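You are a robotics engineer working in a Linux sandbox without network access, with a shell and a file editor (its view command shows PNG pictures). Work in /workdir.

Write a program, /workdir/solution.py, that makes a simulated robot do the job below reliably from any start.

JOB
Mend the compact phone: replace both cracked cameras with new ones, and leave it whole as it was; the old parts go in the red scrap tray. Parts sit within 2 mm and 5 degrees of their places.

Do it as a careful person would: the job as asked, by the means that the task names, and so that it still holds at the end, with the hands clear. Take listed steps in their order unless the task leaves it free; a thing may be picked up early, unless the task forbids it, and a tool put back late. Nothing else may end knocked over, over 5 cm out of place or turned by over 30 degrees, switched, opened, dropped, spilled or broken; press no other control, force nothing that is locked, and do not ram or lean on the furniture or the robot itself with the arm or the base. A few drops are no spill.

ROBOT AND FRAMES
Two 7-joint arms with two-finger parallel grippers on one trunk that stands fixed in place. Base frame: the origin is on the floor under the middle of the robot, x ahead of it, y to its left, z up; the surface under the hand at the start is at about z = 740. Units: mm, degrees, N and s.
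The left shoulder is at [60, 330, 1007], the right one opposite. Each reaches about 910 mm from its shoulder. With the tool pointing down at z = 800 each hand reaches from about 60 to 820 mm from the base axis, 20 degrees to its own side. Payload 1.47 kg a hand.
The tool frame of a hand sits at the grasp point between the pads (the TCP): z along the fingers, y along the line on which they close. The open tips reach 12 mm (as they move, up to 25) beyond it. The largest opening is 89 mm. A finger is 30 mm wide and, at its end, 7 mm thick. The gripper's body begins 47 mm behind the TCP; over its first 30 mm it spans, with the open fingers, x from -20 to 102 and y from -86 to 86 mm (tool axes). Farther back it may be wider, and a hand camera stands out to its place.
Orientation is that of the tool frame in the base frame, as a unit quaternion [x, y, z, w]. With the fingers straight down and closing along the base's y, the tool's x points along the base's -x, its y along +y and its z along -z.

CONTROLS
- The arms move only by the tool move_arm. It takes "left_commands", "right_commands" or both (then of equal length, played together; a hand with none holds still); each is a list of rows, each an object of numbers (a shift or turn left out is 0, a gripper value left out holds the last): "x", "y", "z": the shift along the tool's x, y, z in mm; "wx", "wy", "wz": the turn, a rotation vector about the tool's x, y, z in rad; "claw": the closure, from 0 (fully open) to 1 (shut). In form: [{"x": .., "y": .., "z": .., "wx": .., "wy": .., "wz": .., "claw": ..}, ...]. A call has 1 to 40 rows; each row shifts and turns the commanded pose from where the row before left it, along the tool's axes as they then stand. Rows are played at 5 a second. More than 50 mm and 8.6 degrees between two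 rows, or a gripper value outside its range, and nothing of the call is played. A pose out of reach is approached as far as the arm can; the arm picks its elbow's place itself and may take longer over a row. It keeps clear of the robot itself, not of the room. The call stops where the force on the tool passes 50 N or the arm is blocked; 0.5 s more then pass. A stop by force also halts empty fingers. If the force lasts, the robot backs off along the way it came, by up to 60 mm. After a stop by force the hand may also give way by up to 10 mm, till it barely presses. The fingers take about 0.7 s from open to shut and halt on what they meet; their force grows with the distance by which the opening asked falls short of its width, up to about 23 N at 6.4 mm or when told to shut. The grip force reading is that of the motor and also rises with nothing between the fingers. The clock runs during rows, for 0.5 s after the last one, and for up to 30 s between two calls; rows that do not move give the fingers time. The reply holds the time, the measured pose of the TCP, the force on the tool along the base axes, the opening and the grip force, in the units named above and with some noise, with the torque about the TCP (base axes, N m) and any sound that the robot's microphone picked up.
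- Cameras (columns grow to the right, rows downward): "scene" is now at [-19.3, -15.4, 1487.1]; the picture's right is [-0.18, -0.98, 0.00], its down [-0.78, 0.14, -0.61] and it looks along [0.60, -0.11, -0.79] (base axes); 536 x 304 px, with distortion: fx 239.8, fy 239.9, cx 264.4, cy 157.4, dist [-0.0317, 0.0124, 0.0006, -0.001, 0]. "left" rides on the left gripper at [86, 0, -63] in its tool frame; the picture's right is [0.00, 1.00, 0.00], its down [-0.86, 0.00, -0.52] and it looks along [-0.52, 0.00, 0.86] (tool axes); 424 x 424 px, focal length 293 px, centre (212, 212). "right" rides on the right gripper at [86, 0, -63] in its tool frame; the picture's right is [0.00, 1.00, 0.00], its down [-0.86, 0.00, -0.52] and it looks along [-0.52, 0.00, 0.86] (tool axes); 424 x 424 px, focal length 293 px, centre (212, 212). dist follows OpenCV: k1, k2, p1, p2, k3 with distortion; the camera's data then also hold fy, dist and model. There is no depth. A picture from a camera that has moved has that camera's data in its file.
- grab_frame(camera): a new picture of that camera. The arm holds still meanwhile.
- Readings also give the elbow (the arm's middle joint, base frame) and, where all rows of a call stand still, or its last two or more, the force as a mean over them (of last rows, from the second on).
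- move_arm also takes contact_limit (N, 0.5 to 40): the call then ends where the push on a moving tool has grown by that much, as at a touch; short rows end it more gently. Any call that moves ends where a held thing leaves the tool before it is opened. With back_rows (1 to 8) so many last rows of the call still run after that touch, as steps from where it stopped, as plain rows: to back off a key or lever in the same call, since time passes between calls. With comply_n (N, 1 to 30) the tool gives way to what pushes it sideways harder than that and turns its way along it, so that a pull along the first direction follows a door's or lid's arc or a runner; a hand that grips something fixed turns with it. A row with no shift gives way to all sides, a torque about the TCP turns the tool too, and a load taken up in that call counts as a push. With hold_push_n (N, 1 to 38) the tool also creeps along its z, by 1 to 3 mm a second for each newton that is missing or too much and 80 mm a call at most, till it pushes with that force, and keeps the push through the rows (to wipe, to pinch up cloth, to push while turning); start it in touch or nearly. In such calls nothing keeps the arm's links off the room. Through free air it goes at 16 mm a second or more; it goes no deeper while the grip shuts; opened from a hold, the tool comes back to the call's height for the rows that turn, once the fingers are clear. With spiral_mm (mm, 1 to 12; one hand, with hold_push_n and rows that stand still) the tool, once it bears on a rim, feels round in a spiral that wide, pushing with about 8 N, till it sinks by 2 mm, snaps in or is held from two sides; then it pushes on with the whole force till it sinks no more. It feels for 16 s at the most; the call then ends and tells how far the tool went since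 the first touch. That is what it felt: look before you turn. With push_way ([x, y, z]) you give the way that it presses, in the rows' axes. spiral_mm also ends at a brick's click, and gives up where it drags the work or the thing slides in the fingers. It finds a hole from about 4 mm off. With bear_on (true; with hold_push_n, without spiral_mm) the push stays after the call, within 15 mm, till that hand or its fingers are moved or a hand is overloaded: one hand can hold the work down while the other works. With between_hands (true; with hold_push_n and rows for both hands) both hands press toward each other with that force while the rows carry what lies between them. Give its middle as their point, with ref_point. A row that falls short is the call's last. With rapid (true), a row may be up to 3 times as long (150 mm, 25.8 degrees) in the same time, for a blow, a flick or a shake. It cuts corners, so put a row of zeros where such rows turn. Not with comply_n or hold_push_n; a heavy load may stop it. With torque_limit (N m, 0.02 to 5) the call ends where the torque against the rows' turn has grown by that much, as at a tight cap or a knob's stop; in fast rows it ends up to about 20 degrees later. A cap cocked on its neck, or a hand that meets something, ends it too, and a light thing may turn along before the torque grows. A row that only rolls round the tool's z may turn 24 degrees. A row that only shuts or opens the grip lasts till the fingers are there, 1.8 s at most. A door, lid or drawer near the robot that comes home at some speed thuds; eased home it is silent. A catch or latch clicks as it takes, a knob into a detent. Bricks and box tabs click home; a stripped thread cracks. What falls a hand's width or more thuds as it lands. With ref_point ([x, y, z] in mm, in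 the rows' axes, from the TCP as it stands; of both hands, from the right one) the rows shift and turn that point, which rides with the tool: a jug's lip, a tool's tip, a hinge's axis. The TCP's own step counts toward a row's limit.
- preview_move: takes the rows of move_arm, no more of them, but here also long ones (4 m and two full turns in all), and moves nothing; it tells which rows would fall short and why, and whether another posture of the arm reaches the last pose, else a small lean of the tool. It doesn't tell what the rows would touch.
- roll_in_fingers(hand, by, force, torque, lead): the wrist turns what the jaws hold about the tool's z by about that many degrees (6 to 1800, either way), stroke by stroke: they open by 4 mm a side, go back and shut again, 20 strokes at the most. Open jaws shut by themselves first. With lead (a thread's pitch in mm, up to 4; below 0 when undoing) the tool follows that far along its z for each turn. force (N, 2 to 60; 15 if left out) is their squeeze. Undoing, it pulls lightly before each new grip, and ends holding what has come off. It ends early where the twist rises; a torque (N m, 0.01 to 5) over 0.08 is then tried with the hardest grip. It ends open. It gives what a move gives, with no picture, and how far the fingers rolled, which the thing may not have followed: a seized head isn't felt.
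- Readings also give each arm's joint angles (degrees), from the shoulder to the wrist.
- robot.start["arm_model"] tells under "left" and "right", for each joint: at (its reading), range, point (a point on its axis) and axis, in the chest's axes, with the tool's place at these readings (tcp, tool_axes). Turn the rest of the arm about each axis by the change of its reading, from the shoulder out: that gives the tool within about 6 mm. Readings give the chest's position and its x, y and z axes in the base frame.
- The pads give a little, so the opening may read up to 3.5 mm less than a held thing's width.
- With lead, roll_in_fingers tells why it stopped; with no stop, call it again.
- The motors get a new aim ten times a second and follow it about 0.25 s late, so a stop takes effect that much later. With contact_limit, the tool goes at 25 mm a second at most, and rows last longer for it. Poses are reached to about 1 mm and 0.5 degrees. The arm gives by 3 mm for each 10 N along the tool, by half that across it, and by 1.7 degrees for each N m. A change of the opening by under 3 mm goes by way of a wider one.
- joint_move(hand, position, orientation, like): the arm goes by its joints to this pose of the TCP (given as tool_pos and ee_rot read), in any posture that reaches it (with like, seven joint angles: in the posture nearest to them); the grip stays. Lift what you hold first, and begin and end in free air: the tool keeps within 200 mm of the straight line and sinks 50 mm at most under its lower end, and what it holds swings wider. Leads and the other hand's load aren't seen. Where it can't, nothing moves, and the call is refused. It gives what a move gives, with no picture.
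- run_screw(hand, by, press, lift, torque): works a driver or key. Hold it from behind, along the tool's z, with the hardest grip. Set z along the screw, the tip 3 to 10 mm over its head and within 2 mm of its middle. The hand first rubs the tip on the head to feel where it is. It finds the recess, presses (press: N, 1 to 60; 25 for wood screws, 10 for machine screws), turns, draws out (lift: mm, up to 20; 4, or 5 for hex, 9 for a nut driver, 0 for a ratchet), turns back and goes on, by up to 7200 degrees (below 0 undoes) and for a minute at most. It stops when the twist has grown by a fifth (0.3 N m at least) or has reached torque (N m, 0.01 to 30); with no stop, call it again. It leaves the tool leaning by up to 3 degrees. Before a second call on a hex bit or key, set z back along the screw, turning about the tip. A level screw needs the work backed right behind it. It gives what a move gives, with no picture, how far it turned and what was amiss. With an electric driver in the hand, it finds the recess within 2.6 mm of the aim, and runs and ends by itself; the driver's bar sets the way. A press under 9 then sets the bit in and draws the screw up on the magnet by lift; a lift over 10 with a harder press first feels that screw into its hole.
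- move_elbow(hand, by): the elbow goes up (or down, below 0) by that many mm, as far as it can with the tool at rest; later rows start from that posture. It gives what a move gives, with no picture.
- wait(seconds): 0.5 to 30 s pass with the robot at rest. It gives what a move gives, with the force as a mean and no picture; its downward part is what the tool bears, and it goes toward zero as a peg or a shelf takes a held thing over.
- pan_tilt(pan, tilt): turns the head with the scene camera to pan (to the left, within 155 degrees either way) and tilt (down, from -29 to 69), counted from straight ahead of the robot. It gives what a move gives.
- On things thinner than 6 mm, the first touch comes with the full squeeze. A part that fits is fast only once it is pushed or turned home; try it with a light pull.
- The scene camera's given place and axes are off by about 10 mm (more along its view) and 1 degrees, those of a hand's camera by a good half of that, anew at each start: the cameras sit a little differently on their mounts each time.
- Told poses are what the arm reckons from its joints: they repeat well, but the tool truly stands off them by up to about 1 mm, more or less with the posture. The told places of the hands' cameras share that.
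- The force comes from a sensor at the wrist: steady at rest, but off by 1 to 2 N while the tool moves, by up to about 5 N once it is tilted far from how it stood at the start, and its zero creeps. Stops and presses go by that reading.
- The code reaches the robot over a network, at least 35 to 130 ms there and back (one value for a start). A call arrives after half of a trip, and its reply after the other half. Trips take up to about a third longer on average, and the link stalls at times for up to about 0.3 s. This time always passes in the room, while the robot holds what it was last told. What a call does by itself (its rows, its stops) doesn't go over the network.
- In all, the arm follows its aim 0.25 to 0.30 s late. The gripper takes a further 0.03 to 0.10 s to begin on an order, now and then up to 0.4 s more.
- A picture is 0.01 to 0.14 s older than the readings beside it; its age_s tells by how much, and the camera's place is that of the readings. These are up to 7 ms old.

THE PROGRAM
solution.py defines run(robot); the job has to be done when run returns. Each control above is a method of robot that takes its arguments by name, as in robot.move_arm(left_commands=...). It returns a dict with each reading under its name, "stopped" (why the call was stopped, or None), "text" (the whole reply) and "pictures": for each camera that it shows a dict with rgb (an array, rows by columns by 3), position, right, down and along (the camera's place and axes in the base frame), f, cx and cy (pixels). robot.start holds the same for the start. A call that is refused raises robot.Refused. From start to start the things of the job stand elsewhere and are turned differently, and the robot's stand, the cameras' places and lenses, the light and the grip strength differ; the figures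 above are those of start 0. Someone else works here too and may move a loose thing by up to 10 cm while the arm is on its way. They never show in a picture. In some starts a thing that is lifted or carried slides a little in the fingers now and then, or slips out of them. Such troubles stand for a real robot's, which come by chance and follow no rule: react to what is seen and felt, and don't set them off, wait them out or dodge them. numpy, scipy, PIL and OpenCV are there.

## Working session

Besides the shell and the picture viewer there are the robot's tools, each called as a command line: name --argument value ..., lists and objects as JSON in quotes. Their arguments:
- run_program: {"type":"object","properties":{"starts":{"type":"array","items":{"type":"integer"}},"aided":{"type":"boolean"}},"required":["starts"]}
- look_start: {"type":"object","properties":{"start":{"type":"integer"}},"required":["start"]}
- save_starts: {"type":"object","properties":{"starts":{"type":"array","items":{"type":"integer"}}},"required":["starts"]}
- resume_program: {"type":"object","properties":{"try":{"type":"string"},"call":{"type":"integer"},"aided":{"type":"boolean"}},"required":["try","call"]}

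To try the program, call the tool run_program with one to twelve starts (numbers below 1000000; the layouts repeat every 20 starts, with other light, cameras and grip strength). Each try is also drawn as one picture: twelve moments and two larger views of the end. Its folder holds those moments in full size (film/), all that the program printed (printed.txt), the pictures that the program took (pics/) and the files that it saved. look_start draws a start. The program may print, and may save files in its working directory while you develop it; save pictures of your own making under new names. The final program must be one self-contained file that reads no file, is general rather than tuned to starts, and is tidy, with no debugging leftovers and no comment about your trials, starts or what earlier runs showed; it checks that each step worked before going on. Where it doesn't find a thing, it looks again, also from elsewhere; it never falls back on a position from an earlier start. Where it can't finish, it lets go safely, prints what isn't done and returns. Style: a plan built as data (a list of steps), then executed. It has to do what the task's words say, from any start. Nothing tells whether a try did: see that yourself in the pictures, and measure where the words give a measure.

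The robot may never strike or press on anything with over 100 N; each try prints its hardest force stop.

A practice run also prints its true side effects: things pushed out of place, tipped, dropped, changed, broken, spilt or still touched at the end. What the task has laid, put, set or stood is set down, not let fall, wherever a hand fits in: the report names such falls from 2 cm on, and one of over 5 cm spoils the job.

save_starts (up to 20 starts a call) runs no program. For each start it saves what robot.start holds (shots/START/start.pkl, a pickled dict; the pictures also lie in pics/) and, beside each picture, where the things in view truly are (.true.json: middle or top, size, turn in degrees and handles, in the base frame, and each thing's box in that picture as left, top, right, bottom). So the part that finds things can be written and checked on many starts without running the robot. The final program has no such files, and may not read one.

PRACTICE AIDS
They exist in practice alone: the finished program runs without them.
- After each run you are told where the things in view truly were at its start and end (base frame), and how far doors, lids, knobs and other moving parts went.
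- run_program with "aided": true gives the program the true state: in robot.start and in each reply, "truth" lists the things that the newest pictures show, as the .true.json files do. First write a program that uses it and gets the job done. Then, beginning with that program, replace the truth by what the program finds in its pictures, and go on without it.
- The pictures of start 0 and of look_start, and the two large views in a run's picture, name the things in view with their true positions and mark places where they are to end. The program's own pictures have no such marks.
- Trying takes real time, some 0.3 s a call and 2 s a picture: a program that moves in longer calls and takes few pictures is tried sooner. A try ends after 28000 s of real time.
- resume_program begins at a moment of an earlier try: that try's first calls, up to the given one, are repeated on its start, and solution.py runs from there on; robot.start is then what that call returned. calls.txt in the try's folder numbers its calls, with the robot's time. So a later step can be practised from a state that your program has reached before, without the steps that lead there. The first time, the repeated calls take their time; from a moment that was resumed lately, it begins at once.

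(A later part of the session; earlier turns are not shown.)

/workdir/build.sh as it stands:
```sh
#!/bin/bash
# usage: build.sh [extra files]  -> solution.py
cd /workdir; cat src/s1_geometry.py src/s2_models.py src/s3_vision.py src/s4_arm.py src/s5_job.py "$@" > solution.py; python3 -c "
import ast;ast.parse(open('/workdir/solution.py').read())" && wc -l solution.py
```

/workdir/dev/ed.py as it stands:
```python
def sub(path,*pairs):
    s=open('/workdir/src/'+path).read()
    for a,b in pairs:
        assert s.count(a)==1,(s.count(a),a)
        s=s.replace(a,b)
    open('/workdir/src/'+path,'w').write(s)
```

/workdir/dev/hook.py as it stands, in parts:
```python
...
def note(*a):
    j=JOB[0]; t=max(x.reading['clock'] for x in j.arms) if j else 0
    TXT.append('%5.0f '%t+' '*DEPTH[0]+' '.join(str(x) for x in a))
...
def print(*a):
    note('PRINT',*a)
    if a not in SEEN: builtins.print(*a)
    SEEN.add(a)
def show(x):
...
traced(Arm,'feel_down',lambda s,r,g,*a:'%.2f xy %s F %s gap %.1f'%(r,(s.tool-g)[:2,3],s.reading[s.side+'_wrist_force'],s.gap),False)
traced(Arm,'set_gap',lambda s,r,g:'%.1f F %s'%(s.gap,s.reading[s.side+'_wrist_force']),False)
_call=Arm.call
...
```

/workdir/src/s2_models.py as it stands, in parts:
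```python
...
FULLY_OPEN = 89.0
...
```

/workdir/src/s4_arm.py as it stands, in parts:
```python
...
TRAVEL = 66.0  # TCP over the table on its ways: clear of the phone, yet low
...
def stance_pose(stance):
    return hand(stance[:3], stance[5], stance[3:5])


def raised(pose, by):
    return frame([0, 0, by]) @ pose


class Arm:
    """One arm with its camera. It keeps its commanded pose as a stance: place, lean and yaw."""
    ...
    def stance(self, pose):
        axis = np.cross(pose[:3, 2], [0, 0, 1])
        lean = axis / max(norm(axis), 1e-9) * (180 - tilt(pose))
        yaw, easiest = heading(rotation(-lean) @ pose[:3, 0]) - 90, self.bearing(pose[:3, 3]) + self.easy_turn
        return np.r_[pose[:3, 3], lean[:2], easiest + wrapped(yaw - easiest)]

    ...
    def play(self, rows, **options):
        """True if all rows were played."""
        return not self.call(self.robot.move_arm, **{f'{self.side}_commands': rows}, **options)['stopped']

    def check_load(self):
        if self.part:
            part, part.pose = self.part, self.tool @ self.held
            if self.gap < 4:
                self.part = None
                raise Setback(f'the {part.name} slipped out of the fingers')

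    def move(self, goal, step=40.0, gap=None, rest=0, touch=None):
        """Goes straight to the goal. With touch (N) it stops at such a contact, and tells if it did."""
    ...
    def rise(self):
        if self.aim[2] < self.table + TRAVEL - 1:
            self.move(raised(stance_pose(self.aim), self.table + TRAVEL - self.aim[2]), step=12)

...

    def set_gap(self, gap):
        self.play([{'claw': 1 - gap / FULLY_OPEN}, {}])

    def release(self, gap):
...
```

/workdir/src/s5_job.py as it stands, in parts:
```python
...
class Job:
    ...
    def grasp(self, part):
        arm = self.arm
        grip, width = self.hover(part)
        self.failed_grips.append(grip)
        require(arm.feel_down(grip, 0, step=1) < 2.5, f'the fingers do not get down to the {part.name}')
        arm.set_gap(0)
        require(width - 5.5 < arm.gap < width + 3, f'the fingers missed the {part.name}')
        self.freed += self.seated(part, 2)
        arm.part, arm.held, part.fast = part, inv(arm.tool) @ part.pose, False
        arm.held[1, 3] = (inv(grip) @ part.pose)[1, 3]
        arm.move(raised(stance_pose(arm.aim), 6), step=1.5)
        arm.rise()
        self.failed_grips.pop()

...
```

```bash
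cd /workdir; cut -c1-170 runs/028_start17/trace.txt | sed -n 1,140p; cat runs/028_start17/printed.txt | head -30
```

```text
    0 survey
    9  unfold -> [-10.2, -2.2, 13.8, 117.2, 0.6, 64.8, -86.8]
    9  sightings -> phone v-1 [[0.95 T(680.6 -48.2 738.2 y-0.2 t0.0)] [0.32 T(680.1 -45.0 738.9 y179.5 t0.0)]]
    9  sightings -> phone v-1 [[0.49 T(680.8 -50.3 739.5 y0.2 t0.0)] [0.30 T(682.1 -51.4 738.2 y179.9 t0.0)]]
    9  sightings -> spares board v-1 [[0.95 T(592.7 -178.6 741.3 y-148.9 t0.1)] [0.95 T(592.7 -178.6 741.3 y31.1 t0.1)]]
    9  sightings -> spares board v-1 [[0.75 T(920.9 -55.3 741.1 y-92.9 t0.0)] [0.75 T(920.9 -55.3 741.1 y87.1 t0.0)]]
    9  sightings -> scrap tray v-1 [[0.15 T(430.7 -229.9 739.9 y-120.4 t0.0)] [0.15 T(430.7 -229.9 739.9 y59.6 t0.0)]]
    9  sightings -> scrap tray v-1 [[0.83 T(734.2 184.8 739.6 y-0.3 t0.0)] [0.83 T(734.2 184.8 739.6 y179.7 t0.0)]]
    9  search phone
   19      * fresh camera (569.0, -188.0, 755.0) -59.0 0
   19      * fresh camera (612.0, -162.0, 755.0) -59.0 0
   19      * back cover (680.0, -50.0, 771.0) -90.0 0
   19      * cracked camera (667.0, -97.0, 771.0) -90.0 0
   19      * cracked camera (693.0, -97.0, 771.0) -90.0 0
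   19      * red scrap tray (730.0, 185.0, 750.0) -90.0 0
   19      * spares board (593.0, -179.0, 745.0) -59.0 0
   19      * front cover (588.0, 460.0, 749.0) -90.0 0
   19   sightings -> phone v0 [[0.90 T(680.3 -50.0 739.7 y0.0 t0.0)] [0.50 T(680.3 -49.9 739.8 y180.0 t0.0)]]
   24   sightings -> phone v1 [[0.95 T(680.3 -49.7 740.1 y0.0 t0.0)] [0.47 T(680.3 -49.6 740.1 y-180.0 t0.0)]]
   24   confirm -> phone True 0.90 T(680.2 -49.8 740.0 y0.0 t0.0)
   30 search new camera
   33  sightings -> new camera v6 [[0.84 T(571.2 -194.7 748.3 y30.5 t0.0)] [0.84 T(571.3 -194.5 748.6 y31.0 t0.0)]]
   39  sightings -> new camera v7 [[0.89 T(571.6 -193.3 749.9 y30.8 t0.0)] [0.89 T(571.7 -193.3 749.9 y30.9 t0.0)]]
   39  confirm -> new camera True 0.85 T(571.7 -192.5 751.5 y30.5 t0.0)
   39 search new camera
   42  sightings -> new camera v9 [[0.84 T(615.2 -168.3 748.7 y30.9 t0.0)] [0.84 T(615.2 -168.3 748.7 y31.1 t0.0)]]
   48  sightings -> new camera v10 [[0.82 T(614.6 -167.0 750.6 y30.9 t0.0)] [0.82 T(614.6 -167.0 750.6 y31.0 t0.0)]]
   48  confirm -> new camera True 0.83 T(614.6 -166.7 751.3 y30.9 t0.0)
   48 take_off back cover
   52  recheck -> back cover v12 True 0.96 T(680.2 -50.2 766.2 y-0.1 t0.0) seat [-0.1 -0.2 -0.2] y-0.0 mis 0.19
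   52  grasp back cover
   54   recheck -> back cover v13 True 0.92 T(680.3 -50.5 766.3 y-0.1 t0.0) seat [ 0.  -0.5 -0.1] y-0.0 mis 0.50
   58   feel_down -> 0.41 xy [0.  0.4] F [-0.2, -0.1, 0.1] gap 71.6
   60   set_gap -> 60.0 F [-0.2, -0.1, 0.1]
   61   ~ heard: pop F [0.0, -0.1, 0.0] z 795.3
   62  lay_down [right]
   69   feel_down -> -0.15 xy [-0.   0.2] F [-0.3, -0.1, 0.2] gap 60.0
   70   set_gap -> 72.0 F [-0.1, 0.1, 0.0]
   73     * grey battery (680.0, -42.0, 769.0) -90.0 0
   73     * antenna cover (680.0, -91.0, 770.0) -90.0 0
   73     * back cover (576.0, -31.0, 745.0) -90.0 0
   73  recheck -> back cover v14 True 0.94 T(576.4 -30.9 740.1 y-0.0 t0.0)
   73 take_off antenna cover
   74  recheck -> antenna cover v15 True 0.95 T(680.3 -91.0 767.5 y0.1 t0.0) seat [ 0.1 -0.   0.1] y0.2 mis 0.18
   74  grasp antenna cover
   77   recheck -> antenna cover v16 True 0.96 T(680.0 -91.0 767.6 y-0.3 t0.0) seat [-0.2 -0.   0.2] y-0.2 mis 0.28
   81   feel_down -> -0.24 xy [0.1 0.4] F [-0.2, 0.0, -0.2] gap 54.0
   82   ~ heard: pop, pop F [-0.4, 0.7, 0.1] z 792.4
   82   set_gap -> 46.4 F [-0.4, 0.7, 0.1]
   84   ~ heard: pop F [-0.2, 0.1, -0.1] z 797.5
   84   ~ gap 46.4 -> 46.0 at [680.4 -91.3 797.5]
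   85  lay_down [right]
   92   feel_down -> -0.10 xy [0.  0.6] F [-0.3, -0.1, 0.2] gap 46.0
   93   set_gap -> 58.4 F [-0.3, 0.0, -0.1]
   96     * antenna cover (582.0, 78.0, 742.0) -91.0 0
   96     * cracked camera (667.0, -98.0, 770.0) -90.0 0
   96     * cracked camera (692.0, -97.0, 772.0) -80.0 0
   96  recheck -> antenna cover v17 True 0.97 T(582.2 78.1 740.3 y-0.7 t0.0)
   96 PRINT take off the antenna cover: other parts were heard to come loose
   96 take_off back cover
   98  recheck -> back cover v18 True 0.95 T(576.4 -31.0 740.1 y-0.0 t0.0)
   98 take_off antenna cover
  100  recheck -> antenna cover v19 True 0.94 T(582.1 78.0 740.2 y-0.9 t0.0)
  100 scrap cracked camera
  102  recheck -> scrap tray v20 True 0.96 T(730.3 185.3 740.1 y-0.1 t0.0)
  104  recheck -> cracked camera v21 True 0.74 T(667.4 -102.6 766.0 y-0.0 t0.0) seat [ 0.2  0.1 -0. ] y0.1 mis 0.19
  104  grasp cracked camera
  106   recheck -> cracked camera v22 True 0.65 T(667.1 -103.1 766.0 y0.0 t0.0) seat [-0.1 -0.5 -0. ] y0.1 mis 0.48
  110   feel_down -> -0.63 xy [ 0.1 -0.3] F [0.0, 0.0, -0.2] gap 14.8
  111   ~ heard: snap F [0.0, -0.1, 2.3] z 795.9
  111   set_gap -> 8.8 F [0.0, -0.1, 2.3]
  113   ~ heard: pop F [-0.1, 0.1, -0.1] z 800.9
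  117  ~ gap 8.8 -> 8.4 at [691.6 155.1 806.3]
  117     * cracked camera (704.0, 162.0, 783.0) -160.0 20
  117  recheck -> scrap tray v23 True 0.98 T(730.1 185.2 739.6 y-0.0 t0.0)
  121  feel_down -> -1.72 xy [-0.7 -0.4] F [0.2, 0.6, 0.3] gap 8.4
  123  set_gap -> 22.4 F [0.1, 0.5, 0.1]
  126     * cracked camera (704.0, 165.0, 748.0) -156.0 0
  126  recheck -> cracked camera v24 True 0.76 T(700.3 162.6 744.0 y-65.5 t0.0)
  126 scrap cracked camera
  128  recheck -> scrap tray v25 True 0.96 T(730.3 185.3 739.5 y-0.0 t0.0)
  131  recheck -> cracked camera v26 True 0.75 T(693.3 -103.2 766.1 y9.5 t0.0) seat [ 0.1 -0.4 -0. ] y9.5 mis 2.87
  131  grasp cracked camera
  133   recheck -> cracked camera v27 True 0.70 T(693.5 -103.3 766.1 y10.0 t0.0) seat [ 0.3 -0.6  0. ] y10.0 mis 2.93
  136   feel_down -> -0.10 xy [0.  0.2] F [-0.2, -0.2, -0.1] gap 14.8
  138   set_gap -> 12.8 F [-0.3, 0.2, -0.1]
  138 PRINT scrap the second cracked camera: the fingers missed the cracked camera
  139 set_gap -> 17.2 F [-0.2, 0.0, 0.0]
  140 scrap cracked camera
  142  recheck -> scrap tray v28 True 0.96 T(730.5 185.3 739.5 y-0.0 t0.0)
  145     * cracked camera (692.0, -98.0, 772.0) -80.0 0
  147  sightings -> cracked camera v29 [[0.74 T(693.3 -103.1 766.4 y10.0 t0.0)] [0.74 T(693.3 -103.2 766.3 y9.8 t0.0)]]
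  147  confirm -> cracked camera True 0.74 T(693.5 -102.8 767.1 y9.6 t0.0) seat [ 0.3 -0.1  1. ] y9.7 mis 2.57
  147  grasp cracked camera
  151   recheck -> cracked camera v31 True 0.66 T(693.7 -103.3 767.1 y10.0 t0.0) seat [ 0.5 -0.6  1.1] y10.1 mis 2.78
  155   recheck -> cracked camera v32 True 0.66 T(693.5 -103.0 767.1 y10.0 t0.0) seat [ 0.3 -0.3  1.1] y10.1 mis 2.75
  157   recheck -> cracked camera v33 True 0.68 T(693.1 -103.2 767.2 y10.0 t0.0) seat [-0.1 -0.5  1.1] y10.1 mis 3.24
  159   recheck -> cracked camera v34 True 0.67 T(693.3 -103.3 767.2 y9.7 t0.0) seat [ 0.2 -0.5  1.2] y9.8 mis 2.94
  160   recheck -> cracked camera v35 True 0.64 T(693.3 -103.4 767.3 y10.5 t0.0) seat [ 0.1 -0.7  1.2] y10.6 mis 3.28
  164   feel_down -> -0.59 xy [-0.4 -0.3] F [0.0, 0.0, 0.0] gap 14.4
  165   set_gap -> 11.2 F [-0.8, -0.2, 0.5]
  171     * cracked camera (697.0, 193.0, 783.0) -141.0 29
  171  recheck -> scrap tray v36 True 0.99 T(730.1 185.2 739.7 y-0.0 t0.0)
  175  feel_down -> 0.19 xy [0.2 0.5] F [0.6, 0.7, 0.8] gap 11.2
  177  set_gap -> 21.6 F [0.5, 0.5, 0.0]
  180     * cracked camera (697.0, 196.0, 748.0) -130.0 0
  180  recheck -> cracked camera v37 True 0.77 T(694.3 192.1 744.0 y-39.7 t0.0)
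  180 fit_in battery
  185  sightings -> battery v38 [[0.86 T(680.3 -36.4 767.0 y-0.1 t0.0)] [0.28 T(685.3 -47.9 743.0 y-0.1 t0.0)]]
  185  confirm -> battery True 0.84 T(680.4 -36.1 767.4 y-0.1 t0.0) seat [0.1 0.3 0.5] y-0.0 mis 0.29
  185  press battery
  202  grasp battery
  205   recheck -> battery v40 True 0.81 T(680.0 -36.4 767.2 y-0.0 t0.0) seat [-0.3 -0.   0.3] y0.1 mis 0.34
  209   feel_down -> -0.26 xy [-0.2  0.1] F [-0.1, -0.1, 0.0] gap 53.2
  211   set_gap -> 46.0 F [0.0, -0.3, 0.0]
  212   ~ heard: pop F [0.1, -0.3, -0.5] z 797.8
  213  insert battery
  216      * grey battery (680.0, -42.0, 776.0) -90.0 0
  216   measure_held -> [0.74] 0.74 held [0.04, -0.43, -0.01] rot [ 0.3  0.  -0. ] phone T(680.3 -50.0 740.3 y-0.1 t0.0)
  220   feel_down -> 1.43 xy [ 0.3 -0.3] F [-0.2, -0.4, 0.4] gap 46.0
  222   set_gap -> 52.8 F [-0.2, -0.3, -0.1]
  224     * grey battery (680.0, -42.0, 770.0) -90.0 0
  224  recheck -> battery v42 True 0.86 T(680.5 -36.4 767.8 y-0.0 t0.0) seat [ 0.2 -0.   0.9] y0.0 mis 0.21
  224  press battery
  231   ~ heard: snap F [-0.7, -0.7, 3.0] z 796.2
  235  recheck -> battery v43 True 0.85 T(680.2 -36.3 767.0 y-0.1 t0.0) seat [-0.1  0.1  0.2] y0.0 mis 0.15
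  235 fit_in new camera
  239  sightings -> new camera v44 [[0.88 T(571.9 -193.4 750.2 y30.8 t0.0)] [0.88 T(571.9 -193.3 750.2 y30.9 t0.0)]]
  239  confirm -> new camera True 0.86 T(571.9 -192.4 751.7 y31.0 t0.0)
  239  grasp new camera
  243   recheck -> new camera v46 True 0.84 T(571.9 -192.2 751.6 y31.4 t0.0)
  248   feel_down -> -0.03 xy [0.2 0.1] F [0.0, -0.2, -0.1] gap 27.6
  249   set_gap -> 13.2 F [0.1, -0.3, 0.0]
  251  insert new camera
  256      * fresh camera (693.0, -98.0, 777.0) -90.0 0
  256   measure_held -> [0.6] 0.60 held [0.04, -1.01, 0.04] rot [-0.  0.  0.] phone T(680.3 -50.0 740.3 y-0.1 t0.0)
  259   feel_down -> 2.08 xy [0.  0.1] F [0.1, -0.2, 0.3] gap 13.2
  260   set_gap -> 19.2 F [-0.1, -0.2, 0.4]
  263     * fresh camera (693.0, -97.0, 772.0) -90.0 0
  263  recheck -> new camera v48 True 0.72 T(693.2 -102.6 766.6 y-0.4 t0.0) seat [0.  0.1 0.5] y-0.3 mis 0.16
take off the antenna cover: other parts were heard to come loose
scrap the second cracked camera: the fingers missed the cracked camera
The phone is mended.
cpu 29 clock   400  pics 72
```

```bash
cd /workdir; cut -c1-170 runs/028_start17/trace.txt | sed -n 141,240p; grep -l 'pop, ' runs/*/trace.txt; grep -h -A1 -B3 'set_gap -> 46' runs/024_start10[0-4]/trace.txt | cut -c1-120 | head -50; ls runs/028_start17 runs/028_start17/pics | head -40
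```

```text
  263  press new camera
  268   ~ heard: snap F [0.0, -0.1, 0.5] z 800.0
  271     * fresh camera (693.0, -97.0, 771.0) -90.0 0
  271  recheck -> new camera v49 True 0.75 T(693.3 -102.3 766.6 y-0.5 t0.0) seat [0.1 0.4 0.5] y-0.4 mis 0.53
  271 fit_in new camera
  276  sightings -> new camera v50 [[0.81 T(614.5 -167.1 750.5 y30.8 t0.0)] [0.81 T(614.5 -167.2 750.5 y30.8 t0.0)]]
  276  confirm -> new camera True 0.82 T(614.6 -166.6 751.5 y30.6 t0.0)
  276  grasp new camera
  279   recheck -> new camera v52 True 0.86 T(614.7 -166.5 751.4 y30.8 t0.0)
  284   feel_down -> -1.05 xy [-0.   0.3] F [-0.2, -0.2, 0.2] gap 27.6
  285   set_gap -> 13.2 F [-0.2, -0.2, 0.1]
  288  insert new camera
  289   ~ gap 13.2 -> 12.8 at [ 667.5 -102.   805.9]
  292      * fresh camera (667.0, -98.0, 777.0) -90.0 0
  292   measure_held -> [0.61] 0.61 held [-0.03, -0.48, 0.96] rot [-0.  -0.   0.1] phone T(680.3 -50.0 740.3 y-0.1 t0.0)
  295   feel_down -> 3.09 xy [-0.  0.] F [0.0, 0.0, 0.4] gap 12.8
  297   set_gap -> 19.2 F [-0.1, 0.0, 0.3]
  299     * fresh camera (667.0, -98.0, 772.0) -90.0 0
  299  recheck -> new camera v54 True 0.70 T(667.1 -103.1 766.6 y0.5 t0.0) seat [-0.1 -0.4  0.5] y0.5 mis 0.49
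  299  press new camera
  306   ~ heard: snap F [-0.3, -0.2, 0.7] z 799.8
  309     * fresh camera (667.0, -97.0, 771.0) -90.0 0
  309  recheck -> new camera v55 True 0.74 T(667.4 -102.2 766.5 y-0.1 t0.0) seat [0.2 0.5 0.5] y-0.1 mis 0.53
  309 fit_in antenna cover
  314  sightings -> antenna cover v56 [[0.96 T(582.0 78.1 740.3 y-0.9 t0.0)] [0.96 T(582.0 78.1 740.3 y-0.9 t0.0)]]
  314  confirm -> antenna cover True 0.87 T(582.2 78.6 741.2 y-0.8 t0.0)
  314  grasp antenna cover
  318   recheck -> antenna cover v58 True 0.93 T(582.1 78.4 741.0 y-0.9 t0.0)
  323   feel_down -> 0.78 xy [-0.  -0.2] F [0.0, -0.6, -0.3] gap 60.8
  325   set_gap -> 46.0 F [0.1, -0.4, -0.2]
  328  insert antenna cover
  332      * antenna cover (680.0, -92.0, 776.0) -90.0 0
  332   measure_held -> [0.95] 0.95 held [-0.0, -0.16, -1.48] rot [ 0.4  0.3 -0.2] phone T(680.3 -50.0 740.3 y-0.1 t0.0)
  336   ~ heard: snap F [0.0, -0.4, -1.5] z 793.5
  336   feel_down -> 0.27 xy [ 0.1 -0.1] F [0.0, -0.4, -1.5] gap 46.0
  337   set_gap -> 54.5 F [-0.1, -0.5, -0.1]
  340  recheck -> antenna cover v60 True 0.94 T(680.2 -90.7 767.9 y0.1 t0.0) seat [0.  0.3 0.4] y0.2 mis 0.34
  340 fit_in back cover
  344  sightings -> back cover v61 [[0.48 T(576.1 -29.2 742.3 y0.2 t0.0)] [0.45 T(576.5 -31.2 739.9 y180.0 t0.1)]]
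  344  confirm -> back cover True 0.94 T(576.5 -31.1 740.1 y-0.0 t0.0)
  344  grasp back cover
  350   recheck -> back cover v63 True 0.93 T(576.3 -31.2 740.1 y-0.0 t0.0)
  356   feel_down -> 0.12 xy [ 0.2 -0.4] F [0.0, -0.3, -0.3] gap 74.8
  357   set_gap -> 60.0 F [-0.1, -0.2, -0.3]
  360  insert back cover
  364      * back cover (680.0, -50.0, 778.0) -90.0 0
  364   measure_held -> [0.87] 0.87 held [0.03, 0.29, 0.15] rot [-0.1 -0.  -0. ] phone T(680.3 -50.0 740.3 y-0.1 t0.0)
  368   feel_down -> 1.32 xy [ 0.1 -0.1] F [-0.1, -0.5, 0.3] gap 60.0
  369   set_gap -> 72.0 F [-0.1, -0.4, -0.3]
  372     * back cover (680.0, -50.0, 772.0) -90.0 0
  372  recheck -> back cover v65 True 0.95 T(680.4 -49.8 767.1 y-0.1 t0.0) seat [0.1 0.2 0.8] y0.0 mis 0.21
  372  press back cover
  379   ~ heard: snap F [-0.5, -0.5, 2.6] z 798.5
  383  recheck -> back cover v66 True 0.94 T(680.0 -49.8 766.2 y-0.0 t0.0) seat [-0.3  0.2 -0.1] y0.0 mis 0.36
  383 scrap cracked camera
  386  recheck -> scrap tray v67 True 0.95 T(731.0 185.5 739.6 y-0.0 t0.0)
  390  sightings -> cracked camera v68 [[0.77 T(700.7 162.6 743.4 y-65.6 t0.0)] [0.77 T(700.7 162.6 743.4 y-65.5 t0.0)]]
  390  confirm -> cracked camera True 0.75 T(700.7 162.8 744.0 y-65.4 t0.0)
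  390 scrap cracked camera
  394  recheck -> scrap tray v70 True 0.96 T(730.9 185.6 739.6 y0.0 t0.0)
  395  recheck -> cracked camera v71 True 0.77 T(694.2 192.3 744.0 y-40.0 t0.0)
  400 PRINT The phone is mended.
runs/023_start23/trace.txt
runs/028_start17/trace.txt
   72  grasp antenna cover
   74   recheck -> antenna cover v16 True 0.87 T(579.9 -92.2 766.7 y0.1 t0.1) seat [-0.1 -0.   0.1] y0.0 mis 0.15
   78   feel_down -> 0.43 xy [ 0.2 -0.4] F [0.2, 0.2, -0.2] gap 54.1
   79   set_gap -> 46.0 F [1.1, 0.1, 0.5]
   80   ~ heard: pop F [0.6, 0.0, -0.2] z 797.2
--
  216  grasp antenna cover
  218   recheck -> antenna cover v39 True 0.90 T(483.9 -156.7 739.4 y-0.2 t0.0)
  224   feel_down -> -0.08 xy [-0.1 -0.1] F [0.2, 0.1, -0.1] gap 60.8
  225   set_gap -> 46.0 F [0.3, 0.1, -0.2]
  228  insert antenna cover
--
   71   recheck -> antenna cover v16 True 0.96 T(629.4 -140.9 767.0 y-0.1 t0.1) seat [ 0.  -0.2  0.2] y-0.1 mis 0.21
   74   feel_down -> 0.11 xy [ 0.4 -0.7] F [-0.6, 0.2, -0.1] gap 54.0
   75   ~ heard: pop F [-0.5, -0.8, 0.3] z 791.9
   75   set_gap -> 46.0 F [-0.5, -0.8, 0.3]
   78  lay_down [right]
--
  210  grasp antenna cover
  211   recheck -> antenna cover v39 True 0.98 T(535.2 -216.3 739.9 y0.0 t0.0)
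  217   feel_down -> -0.35 xy [-0.2  0.2] F [-0.2, 0.4, 0.2] gap 60.8
  218   set_gap -> 46.0 F [-0.2, 0.3, 0.1]
  221  insert antenna cover
--
   75   recheck -> antenna cover v16 True 0.95 T(680.2 -91.3 767.3 y-0.1 t0.0) seat [0.2 0.1 0.2] y-0.1 mis 0.28
   79   feel_down -> 0.15 xy [-0.3  0.4] F [0.0, -0.1, -0.2] gap 54.1
   80   ~ heard: pop F [-0.1, 0.2, -0.2] z 792.0
   80   set_gap -> 46.1 F [-0.1, 0.2, -0.2]
   83  lay_down [right]
--
  221  grasp antenna cover
  224   recheck -> antenna cover v39 True 0.96 T(581.4 41.7 740.0 y-0.2 t0.0)
  229   feel_down -> 0.27 xy [0.1 0.1] F [0.1, -0.1, 0.0] gap 60.8
  231   set_gap -> 46.1 F [0.1, 0.0, 0.1]
  234  insert antenna cover
--
   71  grasp antenna cover
   73   recheck -> antenna cover v16 True 0.95 T(630.0 -90.9 767.7 y0.0 t0.0) seat [0.1 0.3 0.2] y0.0 mis 0.32
   77   feel_down -> -0.48 xy [-0.1  0.1] F [-0.1, -0.6, 0.1] gap 53.9
   78   set_gap -> 46.0 F [-0.1, -0.1, 0.1]
   80   ~ heard: pop F [0.1, -0.2, -0.2] z 797.7
--
  220  grasp antenna cover
  223   recheck -> antenna cover v39 True 0.97 T(534.2 -174.1 740.4 y0.0 t0.0)
  228   feel_down -> 0.45 xy [0.1 0.2] F [0.0, -0.8, -0.2] gap 60.7
  230   set_gap -> 46.0 F [-1.0, -0.9, 2.4]
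  233  insert antenna cover
runs/028_start17:
calls.txt
film
film.png
log.pkl
pics
printed.txt
solution.py
trace.txt

runs/028_start17/pics:
000_left.json
000_left.png
000_right.json
000_right.png
000_scene.json
000_scene.png
006_right.json
006_right.png
008_right.json
008_right.png
010_right.json
010_right.png
013_right.json
013_right.png
015_right.json
015_right.png
018_right.json
018_right.png
020_right.json
020_right.png
023_right.json
023_right.png
025_right.json
025_right.png
028_right.json
028_right.png
030_right.json
030_right.png
033_right.json
```

```bash
cd /workdir; cat dev/vv.py; cat dev/x3.py; cat dev/ed.py
```

```text
# usage: vv.py run cols size v1[:x,y,r] ...   shows logged views with the things' believed poses (from the next view) drawn in
from tv import *
import os
L=load(sys.argv[1]); cols=int(sys.argv[2]); size=int(sys.argv[3]); ims=[]; labs=[]
MOD={'phone':None,'scrap':TRAY,'spares':BOARD,'battery':BATTERY,'back':BACK_COVER,'antenna':ANTENNA_COVER,'cracked':CRACKED_CAMERA,'new':FRESH_CAMERA}
for a in sys.argv[4:]:
    n,*r=a.split(':'); n=int(n); e=L[n]; v=V(e,e['mount']); nxt=L[min(n+1,len(L)-1)]
    items=[(MOD[k.split()[0].rstrip('0123456789')],T) for k,T in nxt['things'].items() if T is not None and MOD[k.split()[0].rstrip('0123456789')]] if os.environ.get('O') else []
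    c,rad=np.array([212,212.]),212
    if r:
        x=[float(t) for t in r[0].split(',')]
        if len(x)==1: c,rad=v.pixels(apply(inv(v.mount),[0,0,26])),x[0]
        else: c,rad=v.pixels(apply(inv(v.camera),x[:3])),x[3]
    ims.append(overlay(v,items,c,rad,size)); labs.append('v%d'%n)
sheet(ims,'/tmp/s.png',cols,labs)

def _run(robot):
    builtins.print(robot.start['text'][-300:])
    r=robot.move_arm(right_commands=[{'z':-30,'claw':0}]*3)
    a=robot.grab_frame(camera='left'); b=robot.grab_frame(camera='right')
    b['pictures']['left']=a['pictures']['left']; robot.start={**r,'pictures':b['pictures']}
    job=Job(robot); job.survey(); arm=job.arm
    job.take_off(job.back)
    bat=Part('battery',OPEN_PHONE,None,(0,13,30.6),button=(0,0,0))
    for p in (bat,job.antenna):
        job.sounds.clear(); job.press(p); note('PRINT pressed',p.name,job.sounds)
    job.take_off(job.antenna)
    for p in job.cracked:
        job.locate(p); job.sounds.clear(); job.press(p); note('PRINT pressed',p.name,job.sounds)
def sub(path,*pairs):
    s=open('/workdir/src/'+path).read()
    for a,b in pairs:
        assert s.count(a)==1,(s.count(a),a)
        s=s.replace(a,b)
    open('/workdir/src/'+path,'w').write(s)
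```

```bash
cd /workdir/dev; cp -r ../src ../bak/src2; python3 - <<'E'
from ed import sub
sub('s4_arm.py',("""    def set_gap(self, gap):
        self.play([{'claw': 1 - gap / FULLY_OPEN}, {}])
""","""    def set_gap(self, *gaps):
        self.play([row for gap in gaps for row in ({'claw': 1 - gap / FULLY_OPEN}, {})])
"""))
sub('s5_job.py',("        arm.set_gap(0)\n","        arm.set_gap(width - 1, 0)\n"))
E
sed -i "s/traced(Arm,'set_gap',lambda s,r,g:/traced(Arm,'set_gap',lambda s,r,*g:/" hook.py
cat > x4.py <<'E'

# injected drops
import random
DROPS=[]; RNG=[None]; P_DROP=0.33; MAX_DROPS=3
_travel=Arm.travel
def travel(self,goal,gap=None,rest=0):
    if RNG[0] is None: RNG[0]=random.Random(int(self.first_view.rgb.sum())+SALT)
    R=RNG[0]
    if self.part and len(DROPS)<MAX_DROPS and R.random()<WEIGHT.get(self.part.name,0) and norm((goal-self.tool)[:2,3])>30:
        f=R.choice([0.02,0.15,0.3,0.45,0.6,0.75,0.9,1.0]); DROPS.append(f)
        self.rise()
        end=self.stance(raised(goal,max(self.table+TRAVEL-goal[2,3],0)))
        mid=self.aim+(end-self.aim)*f; way=(end-self.aim)/norm((end-self.aim)[:3])
        self.move(stance_pose(mid-way*12),25)
        part=self.part; self.part=None
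        self.move(stance_pose(mid+way*8),7,gap=min(self.gap+8,89)); self.set_gap(0); self.part=part
        builtins.print('DROP',part.name,f); note('PRINT DROP',part.name,f,show(self.tool))
        self.check_load()
    return _travel(self,goal,gap,rest)
Arm.travel=travel
SALT=1
WEIGHT={'back cover':.35,'antenna cover':.35,'cracked camera':.25,'new camera':.4,'battery':.3}
E
cd ..; ./build.sh dev/hook.py dev/x4.py
```

```text
1279 solution.py
```

run_program --starts '[0,1,2,4,5,6]' --aided true

```text
start 0: the program ran to its end; ended at 1966 s after 783 calls; force stops 0; side effects: none; picture: runs/029_start0/film.png
truly, at the start (base frame, mm): fresh camera middle [528.0, -294.0, 755.0], turned -99.0 degrees; fresh camera middle [577.0, -302.0, 755.0], turned -99.0 degrees; back cover middle [580.0, -50.0, 771.0], turned -90.0 degrees; mend scrap top [630.0, 185.0, 744.0], turned -90.0 degrees; spares board middle [552.0, -303.0, 745.0], turned -99.0 degrees; red scrap tray middle [630.0, 185.0, 750.0], turned -90.0 degrees
truly, at the end (base frame, mm): grey battery middle [580.0, -42.0, 769.0], turned -90.0 degrees; fresh camera middle [577.0, -302.0, 755.0], turned -99.0 degrees; antenna cover middle [486.0, -170.0, 742.0], turned -90.0 degrees; back cover middle [488.0, -64.0, 745.0], turned -89.0 degrees; mend scrap top [630.0, 185.0, 744.0], turned -90.0 degrees; front cover middle [488.0, 460.0, 749.0], turned -90.0 degrees; screen window middle [570.0, 428.0, 752.0], turned -90.0 degrees; number keypad middle [570.0, 496.0, 754.0], turned -90.0 degrees; fascia parts board middle [560.0, 460.0, 745.0], turned -90.0 degrees; spares board middle [552.0, -303.0, 745.0], turned -99.0 degrees; back shell middle [475.0, 665.0, 745.0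], turned -90.0 degrees; call keypad middle [645.0, 418.0, 754.0], turned -90.0 degrees; small screen middle [645.0, 488.0, 753.0], turned -90.0 degrees
DROP back cover 1.0
take off the back cover: the back cover slipped out of the fingers
scrap the second cracked camera: the cracked camera slipped out of the fingers
DROP new camera 0.9
fit the first new camera: the new camera slipped out of the fingers
fit the first new camera: the fingers do not get down to the new camera
fit the first new camera: the new camera was not found
fit the first new camera: the new camera does not stay in one place
Not done: fit the first new camera; fit the second new camera; fit the antenna cover; fit the back cover; see that the first cracked camera is in the tray; see that the second cracked camera is in the tray
cpu 877 clock  1966  pics 339

start 1: the program ran to its end; ended at 4190 s after 330 calls; force stops 0; side effects: none; picture: runs/029_start1/film.png
truly, at the start (base frame, mm): fresh camera middle [618.0, -360.0, 755.0], turned -57.0 degrees; fresh camera middle [660.0, -333.0, 755.0], turned -57.0 degrees; back cover middle [630.0, -100.0, 771.0], turned -90.0 degrees; cracked camera middle [643.0, -147.0, 771.0], turned -90.0 degrees; mend scrap top [680.0, 135.0, 744.0], turned -90.0 degrees; red scrap tray middle [680.0, 135.0, 750.0], turned -90.0 degrees; spares board middle [641.0, -350.0, 745.0], turned -57.0 degrees; screen window middle [620.0, 378.0, 752.0], turned -90.0 degrees; front cover middle [538.0, 410.0, 749.0], turned -90.0 degrees; call keypad middle [695.0, 368.0, 754.0], turned -90.0 degrees; fascia parts board middle [610.0, 410.0, 745.0], turned -90.0 degrees; number keypad middle [620.0, 446.0, 754.0], turned -90.0 degrees
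truly, at the end (base frame, mm): grey battery middle [630.0, -92.0, 769.0], turned -90.0 degrees; fresh camera middle [618.0, -360.0, 755.0], turned -57.0 degrees; fresh camera middle [660.0, -333.0, 755.0], turned -57.0 degrees; antenna cover middle [552.0, -169.0, 751.0], turned -99.0 degrees; back cover middle [528.0, -118.0, 745.0], turned -90.0 degrees; cracked camera middle [643.0, -147.0, 771.0], turned -90.0 degrees; mend scrap top [680.0, 135.0, 744.0], turned -90.0 degrees; front cover middle [538.0, 410.0, 749.0], turned -90.0 degrees; back shell middle [525.0, 615.0, 745.0], turned -90.0 degrees; number keypad middle [620.0, 446.0, 754.0], turned -90.0 degrees; screen window middle [620.0, 378.0, 752.0], turned -90.0 degrees; fascia parts board middle [610.0, 410.0, 745.0], turned -90.0 degrees; spares board middle [641.0, -350.0, 745.0], turned -57.0 degrees
DROP antenna cover 0.45
take off the antenna cover: the antenna cover slipped out of the fingers
take off the antenna cover: the antenna cover was not found
Not done: take off the antenna cover; scrap the first cracked camera; scrap the second cracked camera; see that the battery is fast; fit the first new camera; fit the second new camera; fit the antenna cover; fit the back cover; see that the first cracked camera is in the tray; see that the second cracked camera is in the tray
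cpu 15229 clock  4190  pics 152

start 2: the program ran to its end; ended at 1084 s after 510 calls; force stops 0; side effects: none; picture: runs/029_start2/film.png
truly, at the start (base frame, mm): fresh camera middle [522.0, -247.0, 755.0], turned -80.0 degrees; fresh camera middle [572.0, -238.0, 755.0], turned -80.0 degrees; back cover middle [680.0, -50.0, 771.0], turned -90.0 degrees; mend scrap top [730.0, 185.0, 744.0], turned -90.0 degrees; spares board middle [548.0, -247.0, 745.0], turned -80.0 degrees
truly, at the end (base frame, mm): grey battery middle [680.0, -42.0, 769.0], turned -90.0 degrees; antenna cover middle [582.0, 50.0, 742.0], turned -90.0 degrees; back cover middle [579.0, -59.0, 745.0], turned -90.0 degrees; mend scrap top [729.0, 186.0, 744.0], turned -91.0 degrees; front cover middle [588.0, 460.0, 749.0], turned -90.0 degrees; spares board middle [548.0, -247.0, 745.0], turned -80.0 degrees
DROP new camera 0.9
fit the second new camera: the new camera slipped out of the fingers
DROP new camera 0.15
fit the second new camera: other parts were heard to come loose
fit the first new camera: the fingers do not get down to the new camera
fit the first new camera: the new camera does not stay in one place
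Not done: fit the first new camera; fit the second new camera; fit the antenna cover; fit the back cover; see that the first cracked camera is in the tray; see that the second cracked camera is in the tray
cpu 401 clock  1084  pics 165

start 4: the program ran to its end; ended at 3118 s after 1118 calls; force stops 0; side effects: none; picture: runs/029_start4/film.png
truly, at the start (base frame, mm): fresh camera middle [599.0, -277.0, 755.0], turned -124.0 degrees; fresh camera middle [640.0, -305.0, 755.0], turned -124.0 degrees; back cover middle [630.0, -50.0, 771.0], turned -90.0 degrees; cracked camera middle [617.0, -97.0, 771.0], turned -90.0 degrees; cracked camera middle [643.0, -97.0, 771.0], turned -90.0 degrees; mend scrap top [680.0, 185.0, 744.0], turned -90.0 degrees; spares board middle [617.0, -295.0, 745.0], turned -124.0 degrees; compact phone leaflet middle [882.0, -130.0, 873.0], turned -78.0 degrees; red scrap tray middle [680.0, 185.0, 750.0], turned -90.0 degrees
truly, at the end (base frame, mm): grey battery middle [630.0, -42.0, 769.0], turned -90.0 degrees; fresh camera middle [640.0, -305.0, 755.0], turned -124.0 degrees; antenna cover middle [534.0, -174.0, 742.0], turned -90.0 degrees; back cover middle [528.0, -68.0, 745.0], turned -90.0 degrees; mend scrap top [680.0, 185.0, 744.0], turned -90.0 degrees; front cover middle [538.0, 460.0, 749.0], turned -90.0 degrees; screen window middle [620.0, 428.0, 752.0], turned -90.0 degrees; number keypad middle [620.0, 496.0, 754.0], turned -90.0 degrees; fascia parts board middle [610.0, 460.0, 745.0], turned -90.0 degrees; back shell middle [525.0, 665.0, 745.0], turned -90.0 degrees; spares board middle [617.0, -295.0, 745.0], turned -124.0 degrees
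DROP cracked camera 0.9
scrap the second cracked camera: the cracked camera slipped out of the fingers
scrap the second cracked camera: the cracked camera was not found
Not done: scrap the second cracked camera; see that the battery is fast; fit the first new camera; fit the second new camera; fit the antenna cover; fit the back cover; see that the first cracked camera is in the tray; see that the second cracked camera is in the tray
cpu 1641 clock  3118  pics 534

start 5: the program ran to its end; ended at 177 s after 103 calls; force stops 0; side effects: none; picture: runs/029_start5/film.png
truly, at the start (base frame, mm): fresh camera middle [528.0, -224.0, 755.0], turned -100.0 degrees; fresh camera middle [577.0, -233.0, 755.0], turned -100.0 degrees; back cover middle [680.0, -50.0, 771.0], turned -90.0 degrees; mend scrap top [730.0, 185.0, 744.0], turned -90.0 degrees; spares board middle [552.0, -233.0, 745.0], turned -100.0 degrees; red scrap tray middle [730.0, 185.0, 750.0], turned -90.0 degrees; front cover middle [588.0, 460.0, 749.0], turned -90.0 degrees; screen window middle [670.0, 428.0, 752.0], turned -90.0 degrees
truly, at the end (base frame, mm): grey battery middle [680.0, -42.0, 769.0], turned -90.0 degrees; fresh camera middle [528.0, -224.0, 755.0], turned -100.0 degrees; antenna cover middle [680.0, -91.0, 770.0], turned -90.0 degrees; back cover middle [635.0, -54.0, 762.0], turned -86.0 degrees; mend scrap top [730.0, 185.0, 744.0], turned -90.0 degrees; front cover middle [588.0, 460.0, 749.0], turned -90.0 degrees; spares board middle [552.0, -233.0, 745.0], turned -100.0 degrees
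DROP back cover 0.45
take off the back cover: the back cover slipped out of the fingers
take off the back cover: the fingers do not get down to the back cover
Not done: take off the back cover; take off the antenna cover; scrap the first cracked camera; scrap the second cracked camera; see that the battery is fast; fit the first new camera; fit the second new camera; fit the antenna cover; fit the back cover; see that the first cracked camera is in the tray; see that the second cracked camera is in the tray
cpu 38 clock   177  pics 30

start 6: the program ran to its end; ended at 307 s after 219 calls; force stops 0; side effects: none; picture: runs/029_start6/film.png
truly, at the start (base frame, mm): fresh camera middle [519.0, -143.0, 755.0], turned -80.0 degrees; fresh camera middle [568.0, -135.0, 755.0], turned -80.0 degrees; back cover middle [680.0, -50.0, 771.0], turned -90.0 degrees; mend scrap top [730.0, 185.0, 744.0], turned -90.0 degrees; red scrap tray middle [730.0, 185.0, 750.0], turned -90.0 degrees; spares board middle [544.0, -144.0, 745.0], turned -80.0 degrees; front cover middle [588.0, 460.0, 749.0], turned -90.0 degrees; screen window middle [670.0, 428.0, 752.0], turned -90.0 degrees
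truly, at the end (base frame, mm): grey battery middle [680.0, -42.0, 769.0], turned -90.0 degrees; fresh camera middle [693.0, -97.0, 771.0], turned -90.0 degrees; antenna cover middle [602.0, 102.0, 742.0], turned -90.0 degrees; back cover middle [576.0, -7.0, 745.0], turned -90.0 degrees; mend scrap top [732.0, 184.0, 744.0], turned -90.0 degrees; front cover middle [588.0, 460.0, 749.0], turned -90.0 degrees
DROP new camera 0.02
fit the second new camera: the new camera slipped out of the fingers
fit the second new camera: the fingers do not get down to the new camera
Not done: fit the second new camera; fit the antenna cover; fit the back cover; see that the first cracked camera is in the tray; see that the second cracked camera is in the tray
cpu 25 clock   307  pics 54
```

```bash
cd /workdir; for s in 5 6; do echo == $s; grep -n -A45 'DROP' runs/029_start$s/trace.txt | cut -c1-165 | head -50; done
```

```text
== 5
38:   60   PRINT DROP back cover 0.45 T(626.3 -67.1 806.9 y90.0 t179.8)
39-   60 PRINT take off the back cover: the back cover slipped out of the fingers
40-   60 take_off back cover
41-   62     * grey battery (680.0, -42.0, 769.0) -90.0 0
42-   62     * antenna cover (680.0, -91.0, 770.0) -90.0 0
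43-   62     * back cover (635.0, -54.0, 762.0) -86.0 37
44-   64  sightings -> back cover v14 [[0.27 T(635.3 -49.7 764.0 y6.2 t36.0)] [0.22 T(638.8 -53.2 757.4 y1.8 t24.0)]]
45-   64  confirm -> back cover True 0.86 T(638.1 -53.3 758.7 y4.3 t36.0)
46-   64  grasp back cover
47-   72   recheck -> back cover v16 True 0.87 T(637.9 -53.6 758.3 y4.3 t36.0)
48-   77   feel_down -> 2.93 xy [-0.3 -0.5] F [-0.1, 0.2, 0.4] gap 74.8
49-   77 PRINT take off the back cover: the fingers do not get down to the back cover
50-   78 set_gap -> 78.9 F [0.2, 0.0, 0.3]
51-   79 take_off back cover
52-   83  sightings -> back cover v17 [[0.29 T(635.6 -51.4 761.2 y6.3 t36.0)] [0.16 T(637.2 -53.7 757.7 y0.3 t24.0)]]
53-   83  confirm -> back cover True 0.87 T(638.1 -53.4 758.7 y4.3 t36.0)
54-   83  grasp back cover
55-   96   recheck -> back cover v19 True 0.77 T(637.8 -52.7 758.0 y4.3 t36.0)
56-  101   feel_down -> 2.99 xy [-0.3  0.3] F [-0.3, 0.0, 0.6] gap 74.8
57-  101 PRINT take off the back cover: the fingers do not get down to the back cover
58-  102 set_gap -> 78.9 F [0.1, -0.2, 0.6]
59-  103 take_off back cover
60-  111  sightings -> back cover v20 [[0.26 T(635.4 -51.4 761.4 y6.5 t36.0)] [0.14 T(637.4 -53.9 748.3 y0.2 t0.0)]]
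61-  111  confirm -> back cover True 0.92 T(638.0 -53.4 758.6 y4.3 t36.0)
62-  111  grasp back cover
63-  119   recheck -> back cover v22 True 0.87 T(638.0 -53.7 758.2 y4.3 t36.1)
64-  124   feel_down -> 2.97 xy [-0.1  0. ] F [-0.2, -0.1, 0.6] gap 74.8
65-  124 PRINT take off the back cover: the fingers do not get down to the back cover
66-  125 set_gap -> 78.9 F [0.2, 0.1, 0.6]
67-  126 take_off back cover
68-  131  sightings -> back cover v23 [[0.30 T(635.7 -51.6 761.1 y6.2 t36.0)] [0.13 T(637.7 -56.0 746.6 y0.3 t0.0)]]
69-  131  confirm -> back cover True 0.94 T(638.0 -53.5 758.6 y4.3 t36.0)
70-  131  grasp back cover
71-  142   recheck -> back cover v25 True 0.82 T(637.8 -52.9 758.0 y4.3 t36.1)
72-  147   feel_down -> 2.83 xy [0.2 0.1] F [-0.4, 0.3, 0.7] gap 74.8
73-  147 PRINT take off the back cover: the fingers do not get down to the back cover
74-  148 set_gap -> 78.9 F [0.1, -0.2, 0.7]
75-  149 take_off back cover
76-  158  sightings -> back cover v26 [[0.10 T(633.8 -31.7 771.4 y-178.2 t48.0)] [0.09 T(635.9 -32.2 768.8 y7.9 t48.0)]]
77-  158  confirm -> back cover False 0.28 T(637.8 -52.9 758.0 y4.3 t36.1)
78-  164  recheck -> back cover v28 True 0.91 T(637.8 -53.6 758.4 y4.2 t36.1)
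79-  164  grasp back cover
80-  166   recheck -> back cover v29 True 0.86 T(637.9 -53.5 758.2 y4.3 t36.1)
81-  171   feel_down -> 2.93 xy [ 0.2 -0.2] F [-0.2, 0.0, 0.6] gap 74.8
82-  171 PRINT take off the back cover: the fingers do not get down to the back cover
83-  172 set_gap -> 78.9 F [0.1, 0.2, 0.7]
== 6
111:  199   PRINT DROP new camera 0.02 T(530.1 -145.9 804.9 y98.9 t180.0)
112-  199 PRINT fit the second new camera: the new camera slipped out of the fingers
113-  199 fit_in new camera
114-  200     * fresh camera (473.0, -143.0, 744.0) -84.0 0
115-  203  sightings -> new camera v35 [[0.45 T(519.0 -133.0 750.3 y14.9 t90.0)] [0.45 T(517.1 -127.3 750.8 y14.6 t118.0)]]
116-  203  confirm -> new camera False 0.46 T(530.1 -146.1 778.7 y8.9 t0.0)
117-  207  recheck -> new camera v37 False 0.25 T(530.1 -146.1 778.7 y8.9 t0.0)
118-  207  search new camera
119-  208   sightings -> new camera v38 [[0.79 T(474.0 -148.5 741.0 y6.3 t0.0)] [0.79 T(473.9 -148.5 741.0 y5.3 t0.0)]]
120-  213   sightings -> new camera v39 [[0.83 T(473.4 -149.3 739.5 y5.8 t0.0)] [0.83 T(473.4 -149.4 739.4 y6.0 t0.0)]]
121-  213   confirm -> new camera True 0.83 T(473.4 -148.9 740.0 y5.8 t0.0)
122-  213  grasp new camera
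123-  217   recheck -> new camera v41 True 0.76 T(473.4 -148.9 739.9 y5.6 t0.0)
124-  223   feel_down -> 2.61 xy [0.1 0.2] F [-0.6, 0.0, 0.5] gap 27.7
125-  223 PRINT fit the second new camera: the fingers do not get down to the new camera
126-  224 set_gap -> 31.7 F [0.0, -0.1, 0.1]
127-  225 fit_in new camera
128-  226     * spares board (545.0, -144.0, 745.0) -80.0 0
129-  229  sightings -> new camera v42 [[0.85 T(473.6 -149.2 739.5 y6.0 t0.0)] [0.85 T(473.6 -149.1 739.7 y6.1 t0.0)]]
130-  229  confirm -> new camera True 0.84 T(473.6 -149.1 739.4 y6.1 t0.0)
131-  229  grasp new camera
132-  232   recheck -> new camera v44 True 0.76 T(473.6 -149.3 739.5 y5.9 t0.0)
133-  238   feel_down -> 3.02 xy [0. 0.] F [-0.5, -0.3, 0.5] gap 28.1
134-  238 PRINT fit the second new camera: the fingers do not get down to the new camera
135-  239 set_gap -> 32.0 F [-0.1, 0.0, 0.3]
136-  240 fit_in new camera
137-  241     * spares board (545.0, -144.0, 745.0) -81.0 0
138-  244  sightings -> new camera v45 [[0.82 T(473.5 -149.2 739.6 y5.7 t0.0)] [0.82 T(473.5 -149.2 739.5 y5.9 t0.0)]]
139-  244  confirm -> new camera True 0.83 T(473.5 -149.0 739.8 y5.7 t0.0)
140-  244  grasp new camera
141-  248   recheck -> new camera v47 True 0.80 T(473.4 -149.1 739.8 y5.6 t0.0)
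142-  253   feel_down -> 2.69 xy [ 0.6 -0.1] F [-0.1, -0.4, 0.6] gap 27.7
143-  253 PRINT fit the second new camera: the fingers do not get down to the new camera
144-  254 set_gap -> 31.7 F [0.2, 0.1, 0.1]
145-  255 fit_in new camera
146-  259  sightings -> new camera v48 [[0.84 T(473.4 -149.1 739.7 y5.8 t0.0)] [0.84 T(473.4 -149.1 739.7 y5.6 t0.0)]]
147-  259  confirm -> new camera True 0.84 T(473.4 -149.0 739.7 y5.6 t0.0)
148-  259  grasp new camera
149-  268   recheck -> new camera v50 True 0.82 T(473.5 -148.8 739.7 y5.9 t0.0)
150-  273   feel_down -> 2.61 xy [ 0.2 -0.2] F [-0.2, 0.0, 0.6] gap 28.4
151-  273 PRINT fit the second new camera: the fingers do not get down to the new camera
152-  274 set_gap -> 32.4 F [-0.2, 0.1, 0.1]
153-  275 fit_in new camera
154-  283  sightings -> new camera v51 [[0.83 T(473.5 -148.8 739.5 y5.8 t0.0)] [0.83 T(473.5 -148.9 739.4 y5.9 t0.0)]]
155-  283  confirm -> new camera True 0.82 T(473.5 -149.2 739.2 y5.6 t0.0)
156-  283  grasp new camera
```

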